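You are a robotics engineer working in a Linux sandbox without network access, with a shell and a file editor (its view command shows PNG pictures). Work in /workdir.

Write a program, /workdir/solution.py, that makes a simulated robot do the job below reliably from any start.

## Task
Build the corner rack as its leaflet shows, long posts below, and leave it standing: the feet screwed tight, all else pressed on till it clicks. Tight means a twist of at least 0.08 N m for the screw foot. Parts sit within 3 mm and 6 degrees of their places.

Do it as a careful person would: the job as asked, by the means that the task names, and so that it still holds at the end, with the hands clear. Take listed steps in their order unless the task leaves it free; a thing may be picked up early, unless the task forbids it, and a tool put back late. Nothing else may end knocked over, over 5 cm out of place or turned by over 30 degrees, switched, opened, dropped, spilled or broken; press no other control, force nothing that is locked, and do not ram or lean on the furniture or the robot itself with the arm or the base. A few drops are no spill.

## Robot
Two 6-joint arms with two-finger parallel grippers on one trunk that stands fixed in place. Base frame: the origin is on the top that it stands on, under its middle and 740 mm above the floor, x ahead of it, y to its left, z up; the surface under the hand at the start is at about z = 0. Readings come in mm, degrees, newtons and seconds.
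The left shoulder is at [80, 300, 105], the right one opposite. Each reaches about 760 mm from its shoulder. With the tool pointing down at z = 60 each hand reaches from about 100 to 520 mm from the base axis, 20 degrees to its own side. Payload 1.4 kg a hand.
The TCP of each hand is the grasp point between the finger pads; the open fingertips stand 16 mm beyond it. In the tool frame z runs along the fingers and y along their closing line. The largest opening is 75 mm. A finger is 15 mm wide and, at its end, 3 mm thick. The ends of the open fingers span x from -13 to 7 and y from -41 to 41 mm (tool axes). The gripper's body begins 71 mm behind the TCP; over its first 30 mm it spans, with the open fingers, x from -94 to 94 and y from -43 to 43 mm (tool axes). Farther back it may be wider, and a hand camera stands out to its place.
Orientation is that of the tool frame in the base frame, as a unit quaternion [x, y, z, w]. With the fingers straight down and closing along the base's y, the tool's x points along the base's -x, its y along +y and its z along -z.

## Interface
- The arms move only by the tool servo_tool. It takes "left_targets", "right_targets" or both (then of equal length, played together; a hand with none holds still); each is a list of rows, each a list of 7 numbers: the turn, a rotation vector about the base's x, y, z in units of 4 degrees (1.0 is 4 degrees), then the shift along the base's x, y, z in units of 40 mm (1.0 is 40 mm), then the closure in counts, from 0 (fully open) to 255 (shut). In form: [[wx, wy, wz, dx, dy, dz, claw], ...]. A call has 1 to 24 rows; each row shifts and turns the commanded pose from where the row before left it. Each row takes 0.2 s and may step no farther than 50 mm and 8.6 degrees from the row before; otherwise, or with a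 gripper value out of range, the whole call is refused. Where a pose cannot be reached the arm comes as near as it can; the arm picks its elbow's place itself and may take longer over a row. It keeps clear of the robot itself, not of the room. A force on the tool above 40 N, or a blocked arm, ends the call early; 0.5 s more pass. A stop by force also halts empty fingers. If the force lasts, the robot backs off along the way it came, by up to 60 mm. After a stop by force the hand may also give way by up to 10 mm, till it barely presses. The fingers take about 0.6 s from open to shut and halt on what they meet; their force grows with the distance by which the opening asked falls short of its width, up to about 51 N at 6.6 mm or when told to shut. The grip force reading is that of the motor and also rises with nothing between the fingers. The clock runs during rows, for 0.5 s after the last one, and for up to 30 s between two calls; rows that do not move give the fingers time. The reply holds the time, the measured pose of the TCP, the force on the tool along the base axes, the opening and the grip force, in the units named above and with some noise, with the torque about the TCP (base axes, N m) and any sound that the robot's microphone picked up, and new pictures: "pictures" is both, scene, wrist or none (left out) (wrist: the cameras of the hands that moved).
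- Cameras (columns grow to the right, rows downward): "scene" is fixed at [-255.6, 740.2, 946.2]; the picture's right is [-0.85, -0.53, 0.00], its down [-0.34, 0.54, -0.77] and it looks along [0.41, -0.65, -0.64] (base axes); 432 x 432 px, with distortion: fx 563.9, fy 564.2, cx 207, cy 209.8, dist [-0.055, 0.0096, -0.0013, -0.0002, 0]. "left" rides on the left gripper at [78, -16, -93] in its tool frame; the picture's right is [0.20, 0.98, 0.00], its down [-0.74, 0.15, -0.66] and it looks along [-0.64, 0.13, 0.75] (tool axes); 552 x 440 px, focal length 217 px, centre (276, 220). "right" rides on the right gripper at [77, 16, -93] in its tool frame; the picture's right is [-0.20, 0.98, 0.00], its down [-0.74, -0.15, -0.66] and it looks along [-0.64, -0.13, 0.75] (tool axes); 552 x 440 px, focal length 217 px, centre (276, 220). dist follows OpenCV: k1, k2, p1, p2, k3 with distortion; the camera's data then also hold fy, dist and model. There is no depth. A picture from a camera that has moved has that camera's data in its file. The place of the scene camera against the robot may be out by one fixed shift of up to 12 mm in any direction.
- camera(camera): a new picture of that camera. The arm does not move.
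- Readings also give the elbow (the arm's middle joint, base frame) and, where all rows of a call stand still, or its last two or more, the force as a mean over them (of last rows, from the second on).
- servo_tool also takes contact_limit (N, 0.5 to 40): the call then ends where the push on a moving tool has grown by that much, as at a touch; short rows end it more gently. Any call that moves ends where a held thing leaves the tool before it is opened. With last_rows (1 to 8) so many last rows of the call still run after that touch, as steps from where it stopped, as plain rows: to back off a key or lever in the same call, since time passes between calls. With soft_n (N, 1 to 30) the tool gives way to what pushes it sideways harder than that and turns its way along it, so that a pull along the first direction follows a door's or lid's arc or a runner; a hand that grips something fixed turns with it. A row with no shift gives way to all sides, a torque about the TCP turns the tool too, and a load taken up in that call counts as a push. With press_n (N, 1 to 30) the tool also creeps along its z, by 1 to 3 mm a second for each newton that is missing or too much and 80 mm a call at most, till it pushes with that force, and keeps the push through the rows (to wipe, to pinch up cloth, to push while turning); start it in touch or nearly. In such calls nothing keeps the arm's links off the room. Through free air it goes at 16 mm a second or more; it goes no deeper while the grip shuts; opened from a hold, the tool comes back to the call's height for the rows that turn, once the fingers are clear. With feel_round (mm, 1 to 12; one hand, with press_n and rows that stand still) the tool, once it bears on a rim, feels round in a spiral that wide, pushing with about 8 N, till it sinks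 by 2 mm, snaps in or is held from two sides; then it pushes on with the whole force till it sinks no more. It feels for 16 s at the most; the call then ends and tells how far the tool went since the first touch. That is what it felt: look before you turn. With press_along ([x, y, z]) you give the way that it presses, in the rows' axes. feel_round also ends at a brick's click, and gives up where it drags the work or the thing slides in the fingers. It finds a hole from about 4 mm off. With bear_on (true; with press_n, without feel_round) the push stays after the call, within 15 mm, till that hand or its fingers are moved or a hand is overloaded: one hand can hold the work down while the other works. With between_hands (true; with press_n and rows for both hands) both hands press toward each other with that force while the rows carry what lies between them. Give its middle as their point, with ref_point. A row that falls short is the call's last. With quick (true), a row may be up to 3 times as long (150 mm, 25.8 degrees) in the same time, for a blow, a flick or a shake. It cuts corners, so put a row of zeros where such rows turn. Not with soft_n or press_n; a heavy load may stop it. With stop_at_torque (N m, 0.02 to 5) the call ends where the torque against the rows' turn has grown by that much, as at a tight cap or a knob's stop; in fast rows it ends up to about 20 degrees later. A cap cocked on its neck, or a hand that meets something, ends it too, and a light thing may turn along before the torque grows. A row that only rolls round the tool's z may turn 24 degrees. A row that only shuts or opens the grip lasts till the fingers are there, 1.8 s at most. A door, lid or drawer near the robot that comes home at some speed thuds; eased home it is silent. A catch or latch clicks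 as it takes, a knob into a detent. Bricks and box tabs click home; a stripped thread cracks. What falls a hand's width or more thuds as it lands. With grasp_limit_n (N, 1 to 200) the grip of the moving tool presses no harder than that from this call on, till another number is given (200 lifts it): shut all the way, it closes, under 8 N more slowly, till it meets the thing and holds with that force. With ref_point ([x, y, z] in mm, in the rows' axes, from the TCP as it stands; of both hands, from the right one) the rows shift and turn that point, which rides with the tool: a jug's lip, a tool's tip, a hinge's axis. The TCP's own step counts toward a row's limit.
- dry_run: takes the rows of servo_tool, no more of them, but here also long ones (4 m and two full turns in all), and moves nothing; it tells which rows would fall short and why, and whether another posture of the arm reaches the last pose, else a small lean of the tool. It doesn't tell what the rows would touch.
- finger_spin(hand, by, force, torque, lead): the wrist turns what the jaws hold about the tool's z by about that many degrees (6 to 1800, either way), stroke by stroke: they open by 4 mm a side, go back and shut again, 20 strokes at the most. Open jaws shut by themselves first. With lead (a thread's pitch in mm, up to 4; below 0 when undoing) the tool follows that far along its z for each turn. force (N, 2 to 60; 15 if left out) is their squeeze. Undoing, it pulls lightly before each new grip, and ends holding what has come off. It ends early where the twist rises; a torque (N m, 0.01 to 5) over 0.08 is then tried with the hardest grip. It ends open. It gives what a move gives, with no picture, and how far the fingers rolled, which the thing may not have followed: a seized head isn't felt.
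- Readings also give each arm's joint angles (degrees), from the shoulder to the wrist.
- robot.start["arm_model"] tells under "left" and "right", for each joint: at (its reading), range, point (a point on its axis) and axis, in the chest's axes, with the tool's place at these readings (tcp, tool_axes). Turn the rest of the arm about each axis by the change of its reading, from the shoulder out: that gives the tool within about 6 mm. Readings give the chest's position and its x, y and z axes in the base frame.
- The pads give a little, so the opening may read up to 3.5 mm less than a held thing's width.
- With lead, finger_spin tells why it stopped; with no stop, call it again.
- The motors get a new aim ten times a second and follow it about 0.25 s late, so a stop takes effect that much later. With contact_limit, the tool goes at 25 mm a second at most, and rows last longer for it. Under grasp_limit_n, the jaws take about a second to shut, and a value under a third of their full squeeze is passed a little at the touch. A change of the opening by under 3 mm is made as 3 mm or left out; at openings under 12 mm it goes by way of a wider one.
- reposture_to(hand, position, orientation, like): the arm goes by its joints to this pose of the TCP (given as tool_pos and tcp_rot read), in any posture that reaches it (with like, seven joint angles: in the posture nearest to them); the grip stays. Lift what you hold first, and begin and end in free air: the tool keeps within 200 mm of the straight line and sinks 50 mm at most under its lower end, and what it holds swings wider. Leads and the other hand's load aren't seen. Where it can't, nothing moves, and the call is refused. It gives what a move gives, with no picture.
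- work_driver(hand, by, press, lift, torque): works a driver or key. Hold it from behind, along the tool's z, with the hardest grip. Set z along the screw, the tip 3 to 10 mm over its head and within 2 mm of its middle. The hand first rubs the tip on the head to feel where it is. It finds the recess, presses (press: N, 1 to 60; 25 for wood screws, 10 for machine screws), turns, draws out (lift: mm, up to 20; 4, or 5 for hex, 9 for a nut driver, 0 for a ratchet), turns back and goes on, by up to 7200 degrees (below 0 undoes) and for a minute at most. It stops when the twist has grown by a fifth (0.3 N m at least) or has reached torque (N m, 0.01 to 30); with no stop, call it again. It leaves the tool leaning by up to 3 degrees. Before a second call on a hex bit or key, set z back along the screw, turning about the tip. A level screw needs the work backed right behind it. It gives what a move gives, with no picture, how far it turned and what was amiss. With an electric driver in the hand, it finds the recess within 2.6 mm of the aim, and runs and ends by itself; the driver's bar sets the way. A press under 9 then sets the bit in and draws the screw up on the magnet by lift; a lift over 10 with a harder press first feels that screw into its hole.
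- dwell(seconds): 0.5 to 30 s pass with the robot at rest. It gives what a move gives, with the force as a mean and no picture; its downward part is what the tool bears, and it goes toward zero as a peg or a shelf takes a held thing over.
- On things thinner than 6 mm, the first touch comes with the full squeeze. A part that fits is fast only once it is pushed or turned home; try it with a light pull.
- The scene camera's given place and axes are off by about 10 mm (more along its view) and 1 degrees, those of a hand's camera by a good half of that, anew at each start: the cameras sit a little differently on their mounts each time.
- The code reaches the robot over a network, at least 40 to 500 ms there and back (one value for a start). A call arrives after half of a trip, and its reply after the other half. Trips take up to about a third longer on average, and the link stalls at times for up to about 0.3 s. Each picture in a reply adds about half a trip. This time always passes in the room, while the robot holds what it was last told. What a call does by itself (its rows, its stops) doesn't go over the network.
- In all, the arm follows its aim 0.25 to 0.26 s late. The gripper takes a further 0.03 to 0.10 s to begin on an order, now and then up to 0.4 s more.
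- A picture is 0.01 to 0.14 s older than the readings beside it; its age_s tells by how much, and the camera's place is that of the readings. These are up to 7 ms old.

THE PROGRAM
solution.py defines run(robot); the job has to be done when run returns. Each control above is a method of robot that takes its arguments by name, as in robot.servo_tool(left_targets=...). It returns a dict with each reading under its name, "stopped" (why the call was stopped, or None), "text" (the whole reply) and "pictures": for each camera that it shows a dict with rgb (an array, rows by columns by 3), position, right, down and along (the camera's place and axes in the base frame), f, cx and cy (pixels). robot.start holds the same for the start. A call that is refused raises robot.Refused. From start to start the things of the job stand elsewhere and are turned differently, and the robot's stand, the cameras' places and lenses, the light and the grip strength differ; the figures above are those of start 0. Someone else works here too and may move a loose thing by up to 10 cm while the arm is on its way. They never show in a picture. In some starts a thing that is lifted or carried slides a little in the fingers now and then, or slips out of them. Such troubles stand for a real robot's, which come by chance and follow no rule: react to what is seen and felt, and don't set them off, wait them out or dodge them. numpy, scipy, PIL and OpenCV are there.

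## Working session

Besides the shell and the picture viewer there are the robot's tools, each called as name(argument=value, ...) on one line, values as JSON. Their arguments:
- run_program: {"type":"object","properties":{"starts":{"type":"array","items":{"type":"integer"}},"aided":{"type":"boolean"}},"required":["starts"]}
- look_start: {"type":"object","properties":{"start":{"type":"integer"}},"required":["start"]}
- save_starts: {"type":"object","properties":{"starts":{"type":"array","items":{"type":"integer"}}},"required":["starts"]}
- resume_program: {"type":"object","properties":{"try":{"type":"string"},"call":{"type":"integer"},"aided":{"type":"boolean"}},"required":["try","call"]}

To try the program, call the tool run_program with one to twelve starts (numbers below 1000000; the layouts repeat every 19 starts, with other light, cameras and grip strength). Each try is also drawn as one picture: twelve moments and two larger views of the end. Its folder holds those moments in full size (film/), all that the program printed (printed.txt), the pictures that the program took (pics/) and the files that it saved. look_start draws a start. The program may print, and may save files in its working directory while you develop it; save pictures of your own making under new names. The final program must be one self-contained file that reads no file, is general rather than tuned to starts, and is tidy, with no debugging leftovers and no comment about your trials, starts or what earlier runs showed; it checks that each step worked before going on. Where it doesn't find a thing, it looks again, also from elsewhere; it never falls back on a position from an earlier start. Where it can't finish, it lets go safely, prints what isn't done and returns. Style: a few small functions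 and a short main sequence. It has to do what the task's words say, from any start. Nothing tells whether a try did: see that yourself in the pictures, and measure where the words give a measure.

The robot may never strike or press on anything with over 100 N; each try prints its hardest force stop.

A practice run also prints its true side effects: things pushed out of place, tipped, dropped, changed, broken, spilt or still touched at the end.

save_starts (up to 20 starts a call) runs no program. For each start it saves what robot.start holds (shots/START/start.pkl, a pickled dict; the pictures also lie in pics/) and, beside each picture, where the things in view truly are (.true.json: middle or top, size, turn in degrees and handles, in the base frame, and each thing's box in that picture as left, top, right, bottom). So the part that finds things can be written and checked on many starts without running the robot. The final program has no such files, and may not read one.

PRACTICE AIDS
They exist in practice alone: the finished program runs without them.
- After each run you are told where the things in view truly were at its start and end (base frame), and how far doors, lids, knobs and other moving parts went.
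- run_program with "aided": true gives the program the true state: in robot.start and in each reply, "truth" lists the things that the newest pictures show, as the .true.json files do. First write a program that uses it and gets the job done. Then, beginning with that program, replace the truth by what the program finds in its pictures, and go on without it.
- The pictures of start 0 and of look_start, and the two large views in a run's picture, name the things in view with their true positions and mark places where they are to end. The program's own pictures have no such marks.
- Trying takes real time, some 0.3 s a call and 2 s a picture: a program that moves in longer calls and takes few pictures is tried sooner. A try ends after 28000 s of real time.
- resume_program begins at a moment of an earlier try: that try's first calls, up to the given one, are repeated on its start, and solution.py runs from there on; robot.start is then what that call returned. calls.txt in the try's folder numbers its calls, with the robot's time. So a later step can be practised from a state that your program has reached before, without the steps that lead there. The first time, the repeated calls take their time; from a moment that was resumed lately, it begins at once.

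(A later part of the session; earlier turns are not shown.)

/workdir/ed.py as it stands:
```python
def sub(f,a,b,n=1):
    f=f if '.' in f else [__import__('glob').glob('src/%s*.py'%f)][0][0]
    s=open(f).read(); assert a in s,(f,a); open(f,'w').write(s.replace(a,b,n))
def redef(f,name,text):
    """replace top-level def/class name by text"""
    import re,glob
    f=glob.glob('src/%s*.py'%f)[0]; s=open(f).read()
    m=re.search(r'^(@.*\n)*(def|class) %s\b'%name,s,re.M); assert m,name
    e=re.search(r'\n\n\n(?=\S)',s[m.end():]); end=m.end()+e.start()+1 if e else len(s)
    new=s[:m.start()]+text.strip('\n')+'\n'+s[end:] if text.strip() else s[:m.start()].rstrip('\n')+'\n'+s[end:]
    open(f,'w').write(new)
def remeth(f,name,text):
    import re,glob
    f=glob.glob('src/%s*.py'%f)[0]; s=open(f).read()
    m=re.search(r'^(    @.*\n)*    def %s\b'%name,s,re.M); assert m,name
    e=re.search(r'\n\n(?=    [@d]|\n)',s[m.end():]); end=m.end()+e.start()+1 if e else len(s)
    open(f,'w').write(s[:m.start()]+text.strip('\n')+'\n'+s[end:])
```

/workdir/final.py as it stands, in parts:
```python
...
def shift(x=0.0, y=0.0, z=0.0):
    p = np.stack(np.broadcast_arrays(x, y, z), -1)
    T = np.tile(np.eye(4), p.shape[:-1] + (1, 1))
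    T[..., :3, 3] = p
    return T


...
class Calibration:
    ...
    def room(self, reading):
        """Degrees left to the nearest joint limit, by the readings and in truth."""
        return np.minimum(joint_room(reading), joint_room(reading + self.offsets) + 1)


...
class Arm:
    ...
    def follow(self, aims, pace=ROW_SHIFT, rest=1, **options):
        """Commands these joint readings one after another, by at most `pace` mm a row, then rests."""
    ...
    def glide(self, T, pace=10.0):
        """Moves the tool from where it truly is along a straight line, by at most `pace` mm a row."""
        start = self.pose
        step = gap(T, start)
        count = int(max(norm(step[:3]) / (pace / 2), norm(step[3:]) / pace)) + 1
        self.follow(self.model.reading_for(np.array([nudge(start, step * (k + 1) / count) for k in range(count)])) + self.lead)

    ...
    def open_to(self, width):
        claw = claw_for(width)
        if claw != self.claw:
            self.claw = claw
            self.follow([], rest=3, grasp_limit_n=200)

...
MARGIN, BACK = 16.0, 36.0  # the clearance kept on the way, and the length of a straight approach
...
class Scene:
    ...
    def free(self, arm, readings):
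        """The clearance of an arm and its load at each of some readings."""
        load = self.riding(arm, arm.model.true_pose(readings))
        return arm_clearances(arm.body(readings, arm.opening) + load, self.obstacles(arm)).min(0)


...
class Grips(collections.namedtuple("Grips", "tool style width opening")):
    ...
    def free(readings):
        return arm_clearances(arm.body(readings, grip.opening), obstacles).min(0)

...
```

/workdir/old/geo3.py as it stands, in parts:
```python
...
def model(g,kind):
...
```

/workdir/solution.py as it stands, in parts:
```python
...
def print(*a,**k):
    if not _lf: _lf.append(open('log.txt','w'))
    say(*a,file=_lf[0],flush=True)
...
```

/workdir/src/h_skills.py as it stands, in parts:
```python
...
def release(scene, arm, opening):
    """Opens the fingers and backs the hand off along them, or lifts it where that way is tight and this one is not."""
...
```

```bash
cd /workdir; ls; cat final.sh; wc -l src/*; grep -n "def release" -A45 src/*.py | head -120
```

```text
__pycache__
build.sh
cache
dev.py
e1.py
e2.py
e3.py
e4.py
e5.py
e6.py
e7.py
ed.py
ends.py
ev.py
ev2.py
ev3.py
fin.py
final.py
final.sh
final_v1.py
fr.py
lg.py
lib.py
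m.png
m1.py
m10.py
m11.py
m12.py
m13.py
m14.py
m15.py
m16.py
m1_6.txt
m2.py
m3.py
m4.py
m5.py
m6.py
m7.py
m8.py
m9.py
o.png
off.py
old
pics
pl.py
runs
seq.py
sheet.py
shots
solution.py
src
src_bak_ctx11
src_bak_ctx12
src_bak_ctx13
st.py
start0
state.py
stocks.py
t.py
t10.py
t11.py
t12.py
t13.py
t14.py
t15.py
t16.py
t17.py
t18.py
t19.out
t19.py
t2.py
t2a.txt
t2b.txt
t3.py
t4.py
t5.py
t6.py
t7.py
t8.py
t9.py
t_find.py
t_out1.txt
t_out2.txt
t_rd.py
ta.py
tab.py
tb.py
tmp.png
top.py
tr.py
v
v.py
w.sh
x1.py
x2.py
x3.py
x4.py
x5.py
x6.py
x7.py
x8.py
x9.py
xf.py
#!/bin/sh
cd /workdir && cat src/*.py | grep -v '# DEV$' > final.py && python3 - <<'P'
import ast,re,collections
s=open('final.py').read(); t=ast.parse(s)
used=collections.Counter(n.id for n in ast.walk(t) if isinstance(n,ast.Name) and isinstance(n.ctx,ast.Load))
attrs=collections.Counter(n.attr for n in ast.walk(t) if isinstance(n,ast.Attribute) and isinstance(n.ctx,ast.Load))
for n in t.body:
    names=[n.name] if isinstance(n,(ast.FunctionDef,ast.ClassDef)) else [x.id for x in ast.walk(n) if isinstance(x,ast.Name) and isinstance(x.ctx,ast.Store)] if isinstance(n,ast.Assign) else [a.asname or a.name for a in n.names] if isinstance(n,(ast.Import,ast.ImportFrom)) else []
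    for x in names:
        if not used[x] and x!='run': print('unused',x)
    if isinstance(n,ast.ClassDef):
        for m in n.body:
            if isinstance(m,ast.FunctionDef) and not m.name.startswith('__') and not attrs[m.name]: print('unused method',n.name,m.name)
for f in ast.walk(t):
    if isinstance(f,ast.FunctionDef):
        st={x.id for x in ast.walk(f) if isinstance(x,ast.Name) and isinstance(x.ctx,ast.Store)}|{a.arg for a in f.args.args}; ld={x.id for x in ast.walk(f) if isinstance(x,ast.Name) and isinstance(x.ctx,ast.Load)}
        if st-ld-{'_','self','cls'}: print('unused local',f.name,st-ld-{'_','self','cls'})
for x in {n.attr for n in ast.walk(t) if isinstance(n,ast.Attribute) and isinstance(n.ctx,ast.Store)}:
    if not attrs[x]: print('unused attr',x)
import builtins
stored={n.id for n in ast.walk(t) if isinstance(n,ast.Name) and isinstance(n.ctx,ast.Store)}|{n.name for n in ast.walk(t) if isinstance(n,(ast.FunctionDef,ast.ClassDef,ast.ExceptHandler))}|{n.arg for n in ast.walk(t) if isinstance(n,ast.arg)}|{a.asname or a.name for n in ast.walk(t) if isinstance(n,(ast.Import,ast.ImportFrom)) for a in n.names}
print('undefined',[x for x in used if x not in stored and not hasattr(builtins,x)])
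print(len(s.splitlines()),'lines, longest',max(map(len,s.splitlines())), [l for l in s.splitlines() if re.search(r'print\(|DEV|truth|open\(',l)])
P
   140 src/a_geo.py
   214 src/b_shapes.py
   214 src/c_vision.py
   174 src/d_find.py
   117 src/e_calib.py
   169 src/f_arm.py
   315 src/g_plan.py
   334 src/h_skills.py
   108 src/h_stock.py
   165 src/i_feet.py
    43 src/j_flip.py
   245 src/k_rack.py
    85 src/l_main.py
  2323 total
src/h_skills.py:143:def release(scene, arm, opening):
src/h_skills.py-144-    """Opens the fingers and backs the hand off along them, or lifts it where that way is tight and this one is not."""
src/h_skills.py-145-    tool, lengths = arm.pose, np.linspace(BACK / 4, BACK, 4)
src/h_skills.py-146-    arm.follow([arm.reading], 6)
src/h_skills.py-147-    arm.open_to(opening)
src/h_skills.py-148-    ways = tool @ shift(z=-lengths), shift(z=lengths) @ tool
src/h_skills.py-149-    behind, above = [np.minimum(scene.free(arm, q), arm.model.room(q) + 3).min() for q in map(arm.model.reading_for, ways)]
src/h_skills.py-150-    print("      release", round(behind, 1), round(above, 1), "UP" * int(behind < min(4, above - 2))) if behind < 4 else 0  # DEV
src/h_skills.py-151-    arm.glide(ways[int(behind < min(4, above - 2))][-1])
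src/h_skills.py-152-
src/h_skills.py-153-
src/h_skills.py-154-def placing_costs(scene, arm, part, goals):
src/h_skills.py-155-    """How awkward it is to bring a held part to each of some goals, and to push on it there."""
src/h_skills.py-156-    tools = goals @ inv(part.offset)
src/h_skills.py-157-    costs = station_costs(arm, shift(z=4) @ tools, part.grip.width, scene.obstacles(arm), SLACK)
src/h_skills.py-158-    return costs + np.minimum(push_costs(arm, tools, costs), 20) * (part.shape.tint is BRASS)
src/h_skills.py-159-
src/h_skills.py-160-
src/h_skills.py-161-def handiest(scene, arm, part, goal):
src/h_skills.py-162-    """The turns of a goal that are alike for a held part and within reach, best first."""
src/h_skills.py-163-    goals = goal @ equals(part.shape)
src/h_skills.py-164-    costs = placing_costs(scene, arm, part, goals)
src/h_skills.py-165-    return list(goals[np.argsort(costs)[:np.isfinite(costs).sum()]])
src/h_skills.py-166-
src/h_skills.py-167-
src/h_skills.py-168-def askew(part, goal):
src/h_skills.py-169-    """Where a part that has shifted in the fingers comes to be if the hand goes as it was planned for a goal, but no lower."""
src/h_skills.py-170-    moved = goal @ part.grip.tool @ part.offset
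src/h_skills.py-171-    planned, actual = [place(T, part.shape.skin)[:, 2].min() for T in (goal, moved)]
src/h_skills.py-172-    return shift(z=max(planned - actual, 0)) @ moved
src/h_skills.py-173-
src/h_skills.py-174-
src/h_skills.py-175-def carry(scene, arm, part, goal):
src/h_skills.py-176-    """Takes a held part to some way above a goal."""
src/h_skills.py-177-    hovers = arm.model.reading_for(shift(z=RISE + np.linspace(0, part.shape.reach / 4, 6)) @ goal @ inv(part.offset))
src/h_skills.py-178-    travel(scene, arm, hovers[np.flatnonzero(arm.model.room(hovers) > 2.5).max(initial=0)])
src/h_skills.py-179-    check_hold(scene, arm, part)
src/h_skills.py-180-
src/h_skills.py-181-
src/h_skills.py-182-def touch_down(arm, tool, point):
src/h_skills.py-183-    """Lowers a point of the tool on the line to a pose till it meets something. Returns how far above that it is."""
src/h_skills.py-184-    for height, within in ((SOCKET + 9, 1.5), (SOCKET + 4, 0.8)):
src/h_skills.py-185-        arm.settle(shift(z=height) @ tool, within, point)
src/h_skills.py-186-    lead = arm.lead
src/h_skills.py-187-    for height in np.arange(SOCKET, -8, -3):
src/h_skills.py-188-        arm.follow([arm.model.reading_for(shift(z=height) @ tool) + lead], 2)
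```

```bash
cd /workdir; cat src/f_arm.py; sed -n 60,152p src/h_skills.py; grep -n "def free_hand" -A28 src/*.py; cat src/l_main.py
```

```text
# ---------------------------------------------------------------- driving the arms

BASES = {"left": np.array([60.0, 300.0, 0.0]), "right": np.array([60.0, -300.0, 0.0])}
GIVE = np.degrees(1 / np.array([80.0, 80, 80, 10, 10, 10]))  # degrees off its aim at which a joint gives one N m
PLAY = np.array([1.0, 1.5, 2.0, 4.0, 3.5, 3.0])  # most degrees by which a load and friction hold a joint off its aim
ROW_UNITS, ROW_TURN, QUICK_TURN, ROW_SHIFT = np.array([4, 4, 4, 40, 40, 40]), 7.0, 16.0, 30.0


class Stopped(Trouble):
    """The robot ended a move early."""


class Link:
    """The robot's controls, keeping the newest readings and whether a click was heard."""

    def __init__(self, robot):
        self.robot, self.state, self.clicked = robot, robot.start, False
        self.arms = [Arm(self, name) for name in BASES]

    def call(self, control, **arguments):
        try:
            self.state = getattr(self.robot, control)(**arguments)
        except self.robot.Refused as refusal:
            raise Trouble(f"the robot refused {control}: {refusal}") from refusal
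        self.clicked |= "snap" in str(self.state.get("heard"))
        return self.state


class Arm:
    """One arm. Poses given to it are true poses; it works out the readings that belong to them."""

    def __init__(self, link, name):
        self.link, self.name, self.base, self.claw, self.table_tone, self.dead_ends = link, name, BASES[name], 0, None, []
        self.aim, picture = self.reading, link.state["pictures"][name]
        camera = pose(np.transpose([picture[k] for k in ("right", "down", "along")]), picture["position"])
        self.model = Calibration(self.base, self.reading, inv(self.read_pose) @ camera)

    def read(self, key):
        return self.link.state[f"{self.name}_{key}"]

    @property
    def read_pose(self):
        return pose(Rotation.from_quat(self.read("tcp_rot")).as_matrix(), self.read("tool_pos"))

    @property
    def reading(self):
        return joints_for(self.base, self.read_pose)

    @property
    def pose(self):
        return self.model.true_pose(self.reading)

    @property
    def opening(self):
        return self.read("gripper_width")

    @property
    def other(self):
        return next(arm for arm in self.link.arms if arm is not self)

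    def body(self, readings, opening):
        """The arm's shapes and their poses, from the upper arm to the fingers."""
        *frames, side, tool = self.model.true_links(readings)
        hand = [(SIDE_MOTOR, side), (GRIP_MOTOR, tool), (CAMERAS[self.name], tool), (PALM, tool)]
        return [*zip(LINKS, frames), *hand, *fingers_at(tool, opening)]

    def look(self):
        return Shot(self, self.link.robot.camera(camera=self.name)["pictures"][self.name]["rgb"])

    def follow(self, aims, pace=ROW_SHIFT, rest=1, **options):
        """Commands these joint readings one after another, by at most `pace` mm a row, then rests."""
        path = [self.aim]
        for aim in aims:
            path += list(joint_line(path[-1], np.clip(aim, JOINT_LOW, JOINT_HIGH), pace, QUICK_TURN if "quick" in options else ROW_TURN)[1:])
        path += path[-1:] * rest
        poses = links(self.base, path)[-1]
        poses[:, :3, 3] = poses[:, :3, 3].round(1)  # the robot rounds its commands like this
        rows = [[*map(float, step / ROW_UNITS), self.claw] for step in gap(poses[1:], poses[:-1])]
        for first in range(0, len(rows), 24):
            reply = self.link.call("servo_tool", **{f"{self.name}_targets": rows[first:first + 24]}, **options)
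            if reply["stopped"]:
                self.aim, self.other.aim = self.reading, self.other.reading
                raise Stopped(reply["stopped"])
            short = re.search(r"out of reach.*?row (\d+).*?short by ([\d.]+).*", reply["text"])
            if short:  # the command stays as near to that row as the arm can come
                row = first + int(short[1])
                self.aim = path[row] + (path[row - 1] - path[row]) * float(short[2]) / max(40 * norm(rows[row - 1][3:6]), float(short[2]), 1)
                raise Stopped(short[0])
        self.aim = path[-1]

    @property
    def lead(self):
        """By how much weight and friction hold the joints off their aims."""
        return np.clip(self.aim - self.reading, -PLAY, PLAY)

    def glide(self, T, pace=10.0):
        """Moves the tool from where it truly is along a straight line, by at most `pace` mm a row."""
        start = self.pose
        step = gap(T, start)
        count = int(max(norm(step[:3]) / (pace / 2), norm(step[3:]) / pace)) + 1
        self.follow(self.model.reading_for(np.array([nudge(start, step * (k + 1) / count) for k in range(count)])) + self.lead)

    def settle(self, T, within=0.8, about=(0, 0, 0), tries=6):
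        """Brings the tool to a pose and takes out what the joints' friction leaves over at a point of it. Returns the miss."""
        for tries_left in range(tries, -1, -1):
            miss = norm((gap(T, self.pose, about) * [1, 1, 1, 1, 1, 0.5]).reshape(2, 3)).max()
            if miss < within or not tries_left:
                return miss
            self.glide(T, np.clip(miss / 3, 3, 10))

    def strain(self, T, force, point=(0, 0, 0)):
        """How far beyond their readings the soft joints must aim for a point of the tool at poses T to push with a force."""
        readings = self.model.reading_for(T)[..., None, :] + np.eye(7, 6, -1) * 0.01
        work = spot(self.model.true_pose(readings), point) @ force / 1000
        return (GIVE + SAG) * (work[..., 1:] - work[..., :1]) / np.radians(0.01)

    def leaning(self, T, force, point=(0, 0, 0)):
        return self.model.reading_for(T) + self.strain(T, force, point)

    def open_to(self, width):
        claw = claw_for(width)
        if claw != self.claw:
            self.claw = claw
            self.follow([], rest=3, grasp_limit_n=200)

    def grip(self, newtons=200):
        self.claw = 255
        self.follow([], rest=6, grasp_limit_n=newtons)


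def claw_for(width):
    return int(round(255 * (1 - min(width, OPEN) / OPEN)))


def joint_line(start, goal, pace, degrees=ROW_TURN):
    """Readings between two postures, close enough together to be rows."""
    poses = links((0, 0, 0), np.linspace(start, goal, 21))[-1]
    steps = gap(poses[1:], poses[:-1]) * 20
    return np.linspace(start, goal, int(max(norm(steps[:, :3]).max() / degrees, norm(steps[:, 3:]).max() / pace)) + 2)


# Survey views as distance and heading from the arm's base, height, tilt, roll and side tilt.
SURVEY = {
    "right": [(420, 18, 180, 22), (430, -4, 180, 22), (330, -6, 165, 9), (230, -8, 160, 4), (150, -8, 150, 6),
              (170, 25, 150, 3), (190, 55, 145, 0), (300, 10, 165, 8), (300, 45, 145, 2), (390, 40, 150, 15),
              (330, 35, 135, 5, 60), (330, 35, 135, 5, -60), (330, 35, 135, 10, 0, 25), (330, 35, 135, 10, 0, -25),
              (400, 32, 135, 35), (270, 30, 140, 0, 30), (270, 30, 140, 0, -30), (340, 62, 140, 5), (420, 58, 150, 20)],
    "left": [(420, -25, 150, 18), (320, -35, 145, 3), (200, -50, 145, 0), (290, -65, 145, 0), (400, -50, 150, 15),
             (270, -45, 130, 0, 60), (270, -45, 130, 0, -60), (270, -45, 130, 5, 0, 25), (270, -45, 130, 5, 0, -25),
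             (330, -45, 130, 35)]}
RAISED, PARKED = (337, 0, 165, 10), (250, 0, 200, 20)


def polar(arm, distance, toward, z, *angles):
    """The readings for a tool pose given as in SURVEY."""
    return arm.model.reading_for(tool_at(arm.base + arc(distance, z, [toward])[0], toward, *angles))


def survey(arm):
    """Pictures of the table from above; the arm ends parked."""
    shots = []
    for view in SURVEY[arm.name]:
        arm.follow([polar(arm, *view)])
        shots.append(arm.look())
    arm.follow([polar(arm, *PARKED)])
    arm.table_tone = table_tone(shots)
    return shots
    best = Fit(part.shape, part.pose, shots, doubt, blockers, (6, 4, 3, 2, 1.5, 1.5), axes, attached)
    for guess in guesses() if best.quality < 0.6 else []:
        fit = Fit(part.shape, guess, shots, doubt, blockers, (10, 7, 4, 3, 2, 1.5), axes, attached)
        best = fit if fit.hits > 1.15 * best.hits else best
        if best.quality > 0.6:
            break
    best.err = truth_err(part, best.pose)  # DEV
    return best


def measure(scene, part, shots, doubt=RESTING, axes=np.eye(4)):
    """Corrects a part's pose from new pictures."""
    fit = refit(scene, part, shots, doubt, axes=axes)
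    print(f"   measure {part.name} q{fit.quality:.2f} h{fit.hits}", gap(fit.pose, part.pose, part.shape.middle), "err", fit.err)  # DEV
    if fit.quality < 0.4:
        raise Missing(part)
    part.shift_to(fit.pose if part.carrier else rested(part.shape, fit.pose))


def measure_together(scene, arm, part, tray, shots):
    """Corrects the poses of a held part and of the tray that it goes to. The other hand's camera may be a little out."""
    things, doubts = (part, tray), np.r_[IN_HAND, 1, 1, 4, 4, 4, 2, 1, 1, 1, 2.5, 2.5, 2.5]
    fits = [(k, shot, refit(scene, thing, [shot], ANY_WAY)) for k, thing in enumerate(things) for shot in shots]
    print("   together", part.name, [(k, s.arm.name[0], round(f.quality, 2), f.hits, f.err) for k, s, f in fits])  # DEV
    fits = [(k, shot, fit) for k, shot, fit in fits if fit.quality > 0.4 and fit.hits > 9]
    fits = [entry for entry in fits if entry[1].arm is arm or sum(entry[1] is shot for _, shot, _ in fits) == 2]
    for k, thing in enumerate(things):
        if not any(k == seen for seen, _, _ in fits):
            raise Missing(thing)
    axes, guesses = np.kron(np.eye(2), arm.pose[:3, :3]), [thing.pose for thing in things]
    pinch = spot(inv(part.pose), arm.pose[:3, 3])

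    def unpack(x):
        held, base, slip = (x * doubts).reshape(3, 6)
        return [nudge(guesses[0], axes @ held, pinch), nudge(guesses[1], base, TRAY.middle)], nudge(np.eye(4), slip, arm.pose[:3, 3])

    def misses(x):
        poses, slip = unpack(x)
        return np.concatenate([x] + [fit.weights @ gap(fit.pose, poses[k] if shot.arm is arm else slip @ poses[k], things[k].shape.middle)
                                     for k, shot, fit in fits])

    solution = least_squares(misses, np.zeros(18), loss="soft_l1", f_scale=2.5)
    dump("together", part=scene.parts.index(part), tray=scene.parts.index(tray), arm=arm.name, shots=[s.k for s in shots], scene=scene, out=unpack(solution.x)[0])  # DEV
    print("      ", solution.x * doubts, round(solution.cost, 1))  # DEV
    for thing, T in zip(things, unpack(solution.x)[0]):
        thing.shift_to(T)


def grasp(scene, arm, part, grip):
    """Shuts the fingers on a part in a given way."""
    arm.open_to(grip.opening)
    travel(scene, arm, arm.model.reading_for(part.pose @ grip.tool @ shift(z=-BACK)))
    measure(scene, part, [arm.look()], ANY_WAY if part.carrier is arm.other else RESTING)
    tool = part.pose @ grip.tool
    arm.settle(tool @ shift(z=-BACK / 2), 1.5)
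    if arm.settle(tool, 0.9, (0, 0, 12)) > 4:
        raise Missing(part, "is not met where it was seen")
    arm.grip()
    print(f"   gripped {part.name} at {arm.opening} of {grip.width:.1f}", gap(tool, arm.pose))  # DEV
    if not 0.4 * grip.width < arm.opening < grip.width + 3:
        raise Missing(part)
    part.grip = grip


def check_hold(scene, arm, part):
    """Makes sure that a part is still between the fingers, and sees how one that sticks far out sits there."""
    if arm.opening < 0.4 * part.grip.width:
        raise Missing(part, "has slipped out")
    if part.shape.reach > 60:
        with contextlib.suppress(Missing):
            measure(scene, part, [arm.look()], IN_HAND, arm.pose)


def fetch(scene, arm, part, grip):
    """Picks a part up."""
    if scene.held(arm):
        put_back(scene, arm, scene.held(arm))
    grasp(scene, arm, part, grip)
    part.origin, part.carrier, part.offset, part.seat = part.pose, arm, inv(grip.tool), None
    arm.settle(shift(z=RISE) @ arm.pose, 4)
    check_hold(scene, arm, part)


def release(scene, arm, opening):
    """Opens the fingers and backs the hand off along them, or lifts it where that way is tight and this one is not."""
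    tool, lengths = arm.pose, np.linspace(BACK / 4, BACK, 4)
    arm.follow([arm.reading], 6)
    arm.open_to(opening)
    ways = tool @ shift(z=-lengths), shift(z=lengths) @ tool
    behind, above = [np.minimum(scene.free(arm, q), arm.model.room(q) + 3).min() for q in map(arm.model.reading_for, ways)]
    print("      release", round(behind, 1), round(above, 1), "UP" * int(behind < min(4, above - 2))) if behind < 4 else 0  # DEV
    arm.glide(ways[int(behind < min(4, above - 2))][-1])

src/l_main.py:8:def free_hand(scene, arm, for_good):
src/l_main.py-9-    """What a hand holds goes back to where it lay, but at first it keeps a part from the block; what it has dropped counts as lost."""
src/l_main.py-10-    part, touching = scene.held(arm), scene.free(arm, arm.reading[None])[0] < 5
src/l_main.py-11-    if part and arm.opening > 0.4 * part.grip.width:
src/l_main.py-12-        if touching:
src/l_main.py-13-            arm.glide(shift(z=RISE) @ arm.pose)
src/l_main.py-14-        if for_good or scene.setbacks > 2 or part.shape not in (FOOT, LONG_POST, SHORT_POST) or 30 < lean(part.origin) < 150:
src/l_main.py-15-            put_back(scene, arm, part)
src/l_main.py-16-    elif part:
src/l_main.py-17-        part.hand_to(None)
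src/l_main.py-18-        part.pose, part.lost = shift(z=10 - part.middle[2]) @ part.pose, True
src/l_main.py-19-        arm.open_to(part.grip.opening)
src/l_main.py-20-    elif arm.claw == 255:
src/l_main.py-21-        release(scene, arm, arm.opening + SPARE)
src/l_main.py-22-    elif touching:
src/l_main.py-23-        with contextlib.suppress(Stopped):
src/l_main.py-24-            release(scene, arm, arm.opening)
src/l_main.py-25-
src/l_main.py-26-
src/l_main.py:27:def free_hands(scene, for_good=False):
src/l_main.py-28-    """Frees both hands and takes them away, an empty one first."""
src/l_main.py-29-    for arm in sorted(scene.arms, key=lambda a: (scene.held(a) is not None, a is scene.arms[0])):
src/l_main.py-30-        if scene.held(arm):
src/l_main.py-31-            with contextlib.suppress(Trouble):
src/l_main.py-32-                park(scene, arm.other)
src/l_main.py-33-        free_hand(scene, arm, for_good)
src/l_main.py-34-    park_both(scene)
src/l_main.py-35-
src/l_main.py-36-
src/l_main.py-37-def level_rack(scene):
src/l_main.py-38-    """Takes out the lean and the height that measurements have given to the grey tray and all that is on it."""
src/l_main.py-39-    grey = scene.the("grey tray")
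src/l_main.py-40-    top = max((p for p in scene.parts if "tray" in p.name and p.root is grey), key=lambda p: p.middle[2])
src/l_main.py-41-    if min(lean(grey.pose), 180 - lean(grey.pose)) < 5:
src/l_main.py-42-        rise = (inv(grey.pose) @ top.pose)[2, 3] + FOOT_HEIGHT * (lean(grey.pose) < 90)
src/l_main.py-43-        top.shift_to(shift(z=rise) @ laid_flat(top.pose, TRAY))
src/l_main.py-44-
src/l_main.py-45-
src/l_main.py-46-def persist(scene, step, *arguments):
src/l_main.py-47-    """Does a step; after any trouble it frees the hands, looks again and takes the step up anew."""
src/l_main.py-48-    trouble, scene.link.clicked = None, False
src/l_main.py-49-    for arm in scene.arms:
src/l_main.py-50-        arm.dead_ends.clear()
src/l_main.py-51-    for scene.setbacks in [*range(7), *range(1, 5)]:
src/l_main.py-52-        try:
src/l_main.py-53-            if trouble:
src/l_main.py-54-                free_hands(scene)
src/l_main.py-55-                suspect = getattr(trouble, "part", scene.the("grey tray"))


# ---------------------------------------------------------------- the job

SETBACKS = Trouble, ValueError, IndexError, cv2.error  # a fit or a plan with nothing to go on counts as trouble too


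def free_hand(scene, arm, for_good):
    """What a hand holds goes back to where it lay, but at first it keeps a part from the block; what it has dropped counts as lost."""
    part, touching = scene.held(arm), scene.free(arm, arm.reading[None])[0] < 5
    if part and arm.opening > 0.4 * part.grip.width:
        if touching:
            arm.glide(shift(z=RISE) @ arm.pose)
        if for_good or scene.setbacks > 2 or part.shape not in (FOOT, LONG_POST, SHORT_POST) or 30 < lean(part.origin) < 150:
            put_back(scene, arm, part)
    elif part:
        part.hand_to(None)
        part.pose, part.lost = shift(z=10 - part.middle[2]) @ part.pose, True
        arm.open_to(part.grip.opening)
    elif arm.claw == 255:
        release(scene, arm, arm.opening + SPARE)
    elif touching:
        with contextlib.suppress(Stopped):
            release(scene, arm, arm.opening)


def free_hands(scene, for_good=False):
    """Frees both hands and takes them away, an empty one first."""
    for arm in sorted(scene.arms, key=lambda a: (scene.held(a) is not None, a is scene.arms[0])):
        if scene.held(arm):
            with contextlib.suppress(Trouble):
                park(scene, arm.other)
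        free_hand(scene, arm, for_good)
    park_both(scene)


def level_rack(scene):
    """Takes out the lean and the height that measurements have given to the grey tray and all that is on it."""
    grey = scene.the("grey tray")
    top = max((p for p in scene.parts if "tray" in p.name and p.root is grey), key=lambda p: p.middle[2])
    if min(lean(grey.pose), 180 - lean(grey.pose)) < 5:
        rise = (inv(grey.pose) @ top.pose)[2, 3] + FOOT_HEIGHT * (lean(grey.pose) < 90)
        top.shift_to(shift(z=rise) @ laid_flat(top.pose, TRAY))


def persist(scene, step, *arguments):
    """Does a step; after any trouble it frees the hands, looks again and takes the step up anew."""
    trouble, scene.link.clicked = None, False
    for arm in scene.arms:
        arm.dead_ends.clear()
    for scene.setbacks in [*range(7), *range(1, 5)]:
        try:
            if trouble:
                free_hands(scene)
                suspect = getattr(trouble, "part", scene.the("grey tray"))
                suspect.lost |= suspect.carrier is None and suspect.shape.tint is not None
                take_stock(scene, next((p for p in scene.parts if p.lost), suspect).middle)
            level_rack(scene)
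            step(scene, *arguments)
            return free_hands(scene)
        except SETBACKS as caught:
            trouble = caught
            print(f"{trouble}; trying again")
            _tb.print_exc(file=_lf[0], limit=-4) if isinstance(trouble, Stopped) or not isinstance(trouble, Trouble) else 0  # DEV
    raise trouble


def leaflet():
    """The steps of the job in their order, each with its name."""
    return [("foot", screw_foot)] * 3 + [("turning the grey tray over", stand_up)] + [(step[0], press_on, *step) for step in STEPS]


def run(robot):
    scene, to_do = None, leaflet()
    try:
        scene = first_stock(Link(robot))
        while to_do:
            persist(scene, *to_do[0][1:])
            to_do.pop(0)
        print("The rack stands: the feet are tight and all else has clicked home.")
    except SETBACKS as trouble:
        print(f"Stopping, as {trouble}. Not done: {', '.join(step[0] for step in to_do)}.")
        if scene:
            with contextlib.suppress(*SETBACKS):
                free_hands(scene, for_good=True)
```

```bash
cd /workdir; grep -n "def room" -A10 src/*.py; grep -n "def reading_for" -A22 src/*.py; grep -n "^BACK\|BACK,\|, BACK" src/*.py | head; grep -n "def joints_for" -A25 src/*.py; grep -c "release" runs/*/printed.txt 2>/dev/null | tail -5; ls runs | tail -8
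```

```text
src/e_calib.py:47:    def room(self, reading):
src/e_calib.py-48-        """Degrees left to the nearest joint limit, by the readings and in truth."""
src/e_calib.py-49-        return np.minimum(joint_room(reading), joint_room(reading + self.offsets) + 1)
src/e_calib.py-50-
src/e_calib.py-51-
src/e_calib.py-52-def table_tone(shots):
src/e_calib.py-53-    """The table's colour as one camera shows it."""
src/e_calib.py-54-    table = np.stack(grid(np.arange(100, 540, 10), np.arange(-420, 250, 10), [0]), 1)
src/e_calib.py-55-    return np.median(np.vstack([sample(s.tones, s.project(table[s.sees(table)])) for s in shots]), axis=0)
src/e_calib.py-56-
src/e_calib.py-57-
--
src/g_plan.py:65:    def room_for(self, part, poses):
src/g_plan.py-66-        """The clearance of a part from all else on the table, at each of some poses."""
src/g_plan.py-67-        return clearances(self.riding(part, poses), self.things(part) + self.fixtures).min(0)
src/g_plan.py-68-
src/g_plan.py-69-    def free(self, arm, readings):
src/g_plan.py-70-        """The clearance of an arm and its load at each of some readings."""
src/g_plan.py-71-        load = self.riding(arm, arm.model.true_pose(readings))
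src/g_plan.py-72-        return arm_clearances(arm.body(readings, arm.opening) + load, self.obstacles(arm)).min(0)
src/g_plan.py-73-
src/g_plan.py-74-
src/g_plan.py-75-def clearances(moving, obstacles):
src/e_calib.py:43:    def reading_for(self, T):
src/e_calib.py-44-        q = joints_for(self.base, inv(self.frame) @ T) - self.offsets
src/e_calib.py-45-        return q - sag(q)
src/e_calib.py-46-
src/e_calib.py-47-    def room(self, reading):
src/e_calib.py-48-        """Degrees left to the nearest joint limit, by the readings and in truth."""
src/e_calib.py-49-        return np.minimum(joint_room(reading), joint_room(reading + self.offsets) + 1)
src/e_calib.py-50-
src/e_calib.py-51-
src/e_calib.py-52-def table_tone(shots):
src/e_calib.py-53-    """The table's colour as one camera shows it."""
src/e_calib.py-54-    table = np.stack(grid(np.arange(100, 540, 10), np.arange(-420, 250, 10), [0]), 1)
src/e_calib.py-55-    return np.median(np.vstack([sample(s.tones, s.project(table[s.sees(table)])) for s in shots]), axis=0)
src/e_calib.py-56-
src/e_calib.py-57-
src/e_calib.py-58-def fingertip_pixels(shots):
src/e_calib.py-59-    """The ends of the open fingers: the top corners of what stays dark while the hand moves."""
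src/e_calib.py-60-    steady = np.percentile([s.tones[..., 0] for s in shots], 75, axis=0) - shots[0].arm.table_tone[0]
src/e_calib.py-61-    dark = cv2.resize(steady.astype("f4"), None, fx=4, fy=4) < -0.7
src/e_calib.py-62-    _, labels, stats, _ = cv2.connectedComponentsWithStats(dark.astype("u1"))
src/e_calib.py-63-    rows, columns = np.nonzero(labels == 1 + stats[1:, 4].argmax())
src/e_calib.py-64-    tips = []
src/e_calib.py-65-    for _ in range(2):
src/g_plan.py:5:MARGIN, BACK = 16.0, 36.0  # the clearance kept on the way, and the length of a straight approach
src/g_plan.py:208:    for share, before, after in ((1, 0, 0), (0.3, 0, BACK / 2), (0.3, 0, BACK), (0.3, RISE, 0)):
src/h_skills.py:145:    tool, lengths = arm.pose, np.linspace(BACK / 4, BACK, 4)
src/a_geo.py:117:def joints_for(base, T):
src/a_geo.py-118-    """Joint angles for tool poses; where the arm is too short, the elbow comes out beyond its limit."""
src/a_geo.py-119-    wrist = spot(T, -TCP_FROM_WRIST) - base
src/a_geo.py-120-    swing = heading(wrist)
src/a_geo.py-121-    R = (turn(2, -swing) @ T)[..., :3, :3]
src/a_geo.py-122-    pitch = np.arctan2(R[..., 0, 2], R[..., 2, 2]) % (2 * np.pi)
src/a_geo.py-123-    side, roll = np.arcsin(np.clip(-R[..., 1, 2], -1, 1)), np.arctan2(R[..., 1, 0], R[..., 1, 1])
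src/a_geo.py-124-    out = norm(wrist[..., :2]) - SHOULDER[0] - WRIST * np.sin(pitch)
src/a_geo.py-125-    up = wrist[..., 2] - SHOULDER[2] - WRIST * np.cos(pitch)
src/a_geo.py-126-    cosine = (out ** 2 + up ** 2 - UPPER_ARM ** 2 - FOREARM ** 2) / (2 * UPPER_ARM * FOREARM)
src/a_geo.py-127-    bend = np.arccos(np.clip(cosine, -1, 1))
src/a_geo.py-128-    upper = np.arctan2(out, up) - np.arctan2(FOREARM * np.sin(bend), UPPER_ARM + FOREARM * np.cos(bend))
src/a_geo.py-129-    elbow = bend + np.radians(ELBOW_KINK)
src/a_geo.py-130-    return np.degrees(np.stack([np.radians(swing), upper, elbow, pitch - upper - elbow, side, roll], -1))
src/a_geo.py-131-
src/a_geo.py-132-
src/a_geo.py-133-def joint_room(q):
src/a_geo.py-134-    """Degrees left to the nearest joint limit."""
src/a_geo.py-135-    return np.minimum(q - JOINT_LOW, JOINT_HIGH - q).min(-1)
src/a_geo.py-136-
src/a_geo.py-137-
src/a_geo.py-138-def tool_at(point, toward, tilt=0.0, roll=0.0, side=0.0):
src/a_geo.py-139-    """Tool pose: straight down, then tilted so that the fingers point along the heading `toward`."""
src/a_geo.py-140-    return shift(*point) @ turn(2, toward) @ turn(1, 180 - np.asarray(tilt)) @ turn(0, side) @ turn(2, roll)
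runs/058_start211/printed.txt:0
runs/058_start212/printed.txt:0
runs/058_start213/printed.txt:0
runs/060_start209/printed.txt:1
runs/061_start209/printed.txt:0
058_start208
058_start209
058_start210
058_start211
058_start212
058_start213
060_start209
061_start209
```

```bash
cd /workdir; cp -r src src_bak_ctx14; python3 - <<'P'
from ed import *
redef('h_sk','release','''def release(scene, arm, opening):
    """Opens the fingers and backs the hand off along them, or lifts it where that way is tight or swings the wrist round."""
    tool, lengths = arm.pose, np.linspace(BACK / 4, BACK, 4)
    arm.follow([arm.reading], 6)
    arm.open_to(opening)
    ways = tool @ shift(z=-lengths), shift(z=lengths) @ tool
    behind, above = [min(scene.free(arm, q).min(), arm.model.room(q).min() + 3, 12 - np.abs(q - arm.reading).max() / 5)
                     for q in map(arm.model.reading_for, ways)]
    print("      release", round(behind, 1), round(above, 1), "UP" * int(behind < min(4, above - 2))) if behind < 4 else 0  # DEV
    arm.glide(ways[int(behind < min(4, above - 2))][-1])
''')
P
sed -n 141,156p src/h_skills.py; ./final.sh && cp final.py solution.py && python3 -c "import solution; print('ok')"; diff final_v1.py final.py
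```

```text
def release(scene, arm, opening):
    """Opens the fingers and backs the hand off along them, or lifts it where that way is tight or swings the wrist round."""
    tool, lengths = arm.pose, np.linspace(BACK / 4, BACK, 4)
    arm.follow([arm.reading], 6)
    arm.open_to(opening)
    ways = tool @ shift(z=-lengths), shift(z=lengths) @ tool
    behind, above = [min(scene.free(arm, q).min(), arm.model.room(q).min() + 3, 12 - np.abs(q - arm.reading).max() / 5)
                     for q in map(arm.model.reading_for, ways)]
    print("      release", round(behind, 1), round(above, 1), "UP" * int(behind < min(4, above - 2))) if behind < 4 else 0  # DEV
    arm.glide(ways[int(behind < min(4, above - 2))][-1])


def placing_costs(scene, arm, part, goals):
    """How awkward it is to bring a held part to each of some goals, and to push on it there."""
undefined []
2296 lines, longest 147 ['        """Degrees left to the nearest joint limit, by the readings and in truth."""', '            print(f"{trouble}; trying again")', '        print("The rack stands: the feet are tight and all else has clicked home.")', '        print(f"Stopping, as {trouble}. Not done: {\', \'.join(step[0] for step in to_do)}.")']
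ok
1478,1480c1478,1480
< def release(arm, opening):
<     """Opens the fingers and backs the hand off along them."""
<     tool = arm.pose
---
> def release(scene, arm, opening):
>     """Opens the fingers and backs the hand off along them, or lifts it where that way is tight or swings the wrist round."""
>     tool, lengths = arm.pose, np.linspace(BACK / 4, BACK, 4)
1483c1483,1486
<     arm.glide(tool @ shift(z=-BACK))
---
>     ways = tool @ shift(z=-lengths), shift(z=lengths) @ tool
>     behind, above = [min(scene.free(arm, q).min(), arm.model.room(q).min() + 3, 12 - np.abs(q - arm.reading).max() / 5)
>                      for q in map(arm.model.reading_for, ways)]
>     arm.glide(ways[int(behind < min(4, above - 2))][-1])
1532c1535
<     release(arm, part.grip.opening)
---
>     release(scene, arm, part.grip.opening)
1971c1974
<     release(right, give.opening)
---
>     release(scene, right, give.opening)
2161c2164
<             release(arm, part.grip.opening)
---
>             release(scene, arm, part.grip.opening)
2197c2200
<     release(arm, SHUT)
---
>     release(scene, arm, SHUT)
2230c2233
<         release(arm, arm.opening + SPARE)
---
>         release(scene, arm, arm.opening + SPARE)
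2233c2236
<             release(arm, arm.opening)
---
>             release(scene, arm, arm.opening)
```

```bash
cd /workdir; grep -n "release(scene" -B7 -A3 final.py | sed -n 12,100p; grep -n "def arm_clearances" -A14 final.py; grep -n "def obstacles" -A8 final.py
```

```text
--
1528-
1529-
1530-def set_down(scene, arm, part, goal):
1531-    """Sets a held part down gently and sees how it lies."""
1532-    carry(scene, arm, part, goal)
1533-    touch_down(arm, goal @ inv(part.offset), spot(part.offset, part.shape.middle))
1534-    part.carrier, part.offset = None, goal
1535:    release(scene, arm, part.grip.opening)
1536-    measure(scene, part, [arm.look()], LAID_DOWN)
1537-
1538-
--
1967-    in_air, give, take = plan_handover(scene, tray, site)
1968-    fetch(scene, right, tray, give)
1969-    travel(scene, right, right.model.reading_for(in_air @ give.tool))
1970-    check_hold(scene, right, tray)
1971-    right.settle(in_air @ inv(tray.offset), 3)
1972-    grasp(scene, left, tray, take)
1973-    tray.origin, tray.carrier, tray.offset = site, left, inv(take.tool)
1974:    release(scene, right, give.opening)
1975-    park(scene, right)
1976-    set_down(scene, left, tray, site)
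1977-
--
2157-    carry(scene, arm, part, goals[0])
2158-    for attempt, scatter in enumerate((0, 0, 1, 1.5, 2, 2)):
2159-        line_up(scene, arm, part, tray, tray.pose @ seat, 90 if attempt % 2 else 55)
2160-        with contextlib.suppress(Stopped):
2161-            is_in = lower_in(arm, part, shift(*RANDOM.normal(0, scatter, 2)) @ tray.pose @ seat) and ("tray" in name or push_till_click(arm))
2162-        if is_in or scene.link.clicked:
2163-            part.fit(tray, seat)
2164:            release(scene, arm, part.grip.opening)
2165-            return part
2166-        check_hold(scene, arm, part)
2167-    raise Trouble(f"the {name} does not go into its socket")
--
2193-        costs += 7 * push_costs(arm, tools, costs) + RANDOM.uniform(0, scene.setbacks, len(tools))
2194-        options.append((costs.min(), arm, tools[costs.argmin()]))
2195-    cost, arm, tool = min(options, key=lambda option: option[0])
2196-    if not np.isfinite(cost):
2197-        raise Trouble(f"no hand can press on the {tray.name}")
2198-    touch_down(arm, hover_over(scene, arm, tray, tool), TIP)
2199-    push_till_click(arm)
2200:    release(scene, arm, SHUT)
2201-
2202-
2203-def press_on(scene, name, tray_name, seat):
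--
2226-        if for_good or scene.setbacks > 2 or part.shape not in (FOOT, LONG_POST, SHORT_POST) or 30 < lean(part.origin) < 150:
2227-            put_back(scene, arm, part)
2228-    elif part:
2229-        part.hand_to(None)
2230-        part.pose, part.lost = shift(z=10 - part.middle[2]) @ part.pose, True
2231-        arm.open_to(part.grip.opening)
2232-    elif arm.claw == 255:
2233:        release(scene, arm, arm.opening + SPARE)
2234-    elif touching:
2235-        with contextlib.suppress(Stopped):
2236:            release(scene, arm, arm.opening)
2237-
2238-
2239-def free_hands(scene, for_good=False):
1118:def arm_clearances(body, obstacles):
1119-    """The clearances of an arm's body from the obstacles, and last that of its hand from its own upper arm."""
1120-    upper_arm, back = body[0][0], inv(body[0][1])
1121-    return np.vstack([clearances(body[1:], obstacles), clearances([(s, back @ T) for s, T in body[4:]], [(upper_arm, np.eye(4))])])
1122-
1123-
1124-def route(arm, start, goal, free, margins):
1125-    """Postures to pass through, the goal included, on which `free` keeps one of some margins; None if none are found."""
1126-    ends = np.array([start, goal])
1127-    end_points, end_free = arm.model.true_pose(ends)[:, :3, 3], free(ends)
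1128-
1129-    def clear(readings, margin):
1130-        away = norm(arm.model.true_pose(readings)[:, None, :3, 3] - end_points)
1131-        return free(readings) >= np.minimum((end_free - 2 + margin * away / 100).min(1), margin)
1132-
1077:    def obstacles(self, arm, *left_out):
1078-        other = arm.other
1079-        return self.things(arm, *left_out) + self.fixtures + [TABLE] + other.body(other.reading, other.opening)
1080-
1081-    @contextlib.contextmanager
1082-    def imagined(self):
1083-        """Lets the parts be moved about in thought, and puts them back."""
1084-        saved = [dict(vars(part)) for part in self.parts]
1085-        try:
```

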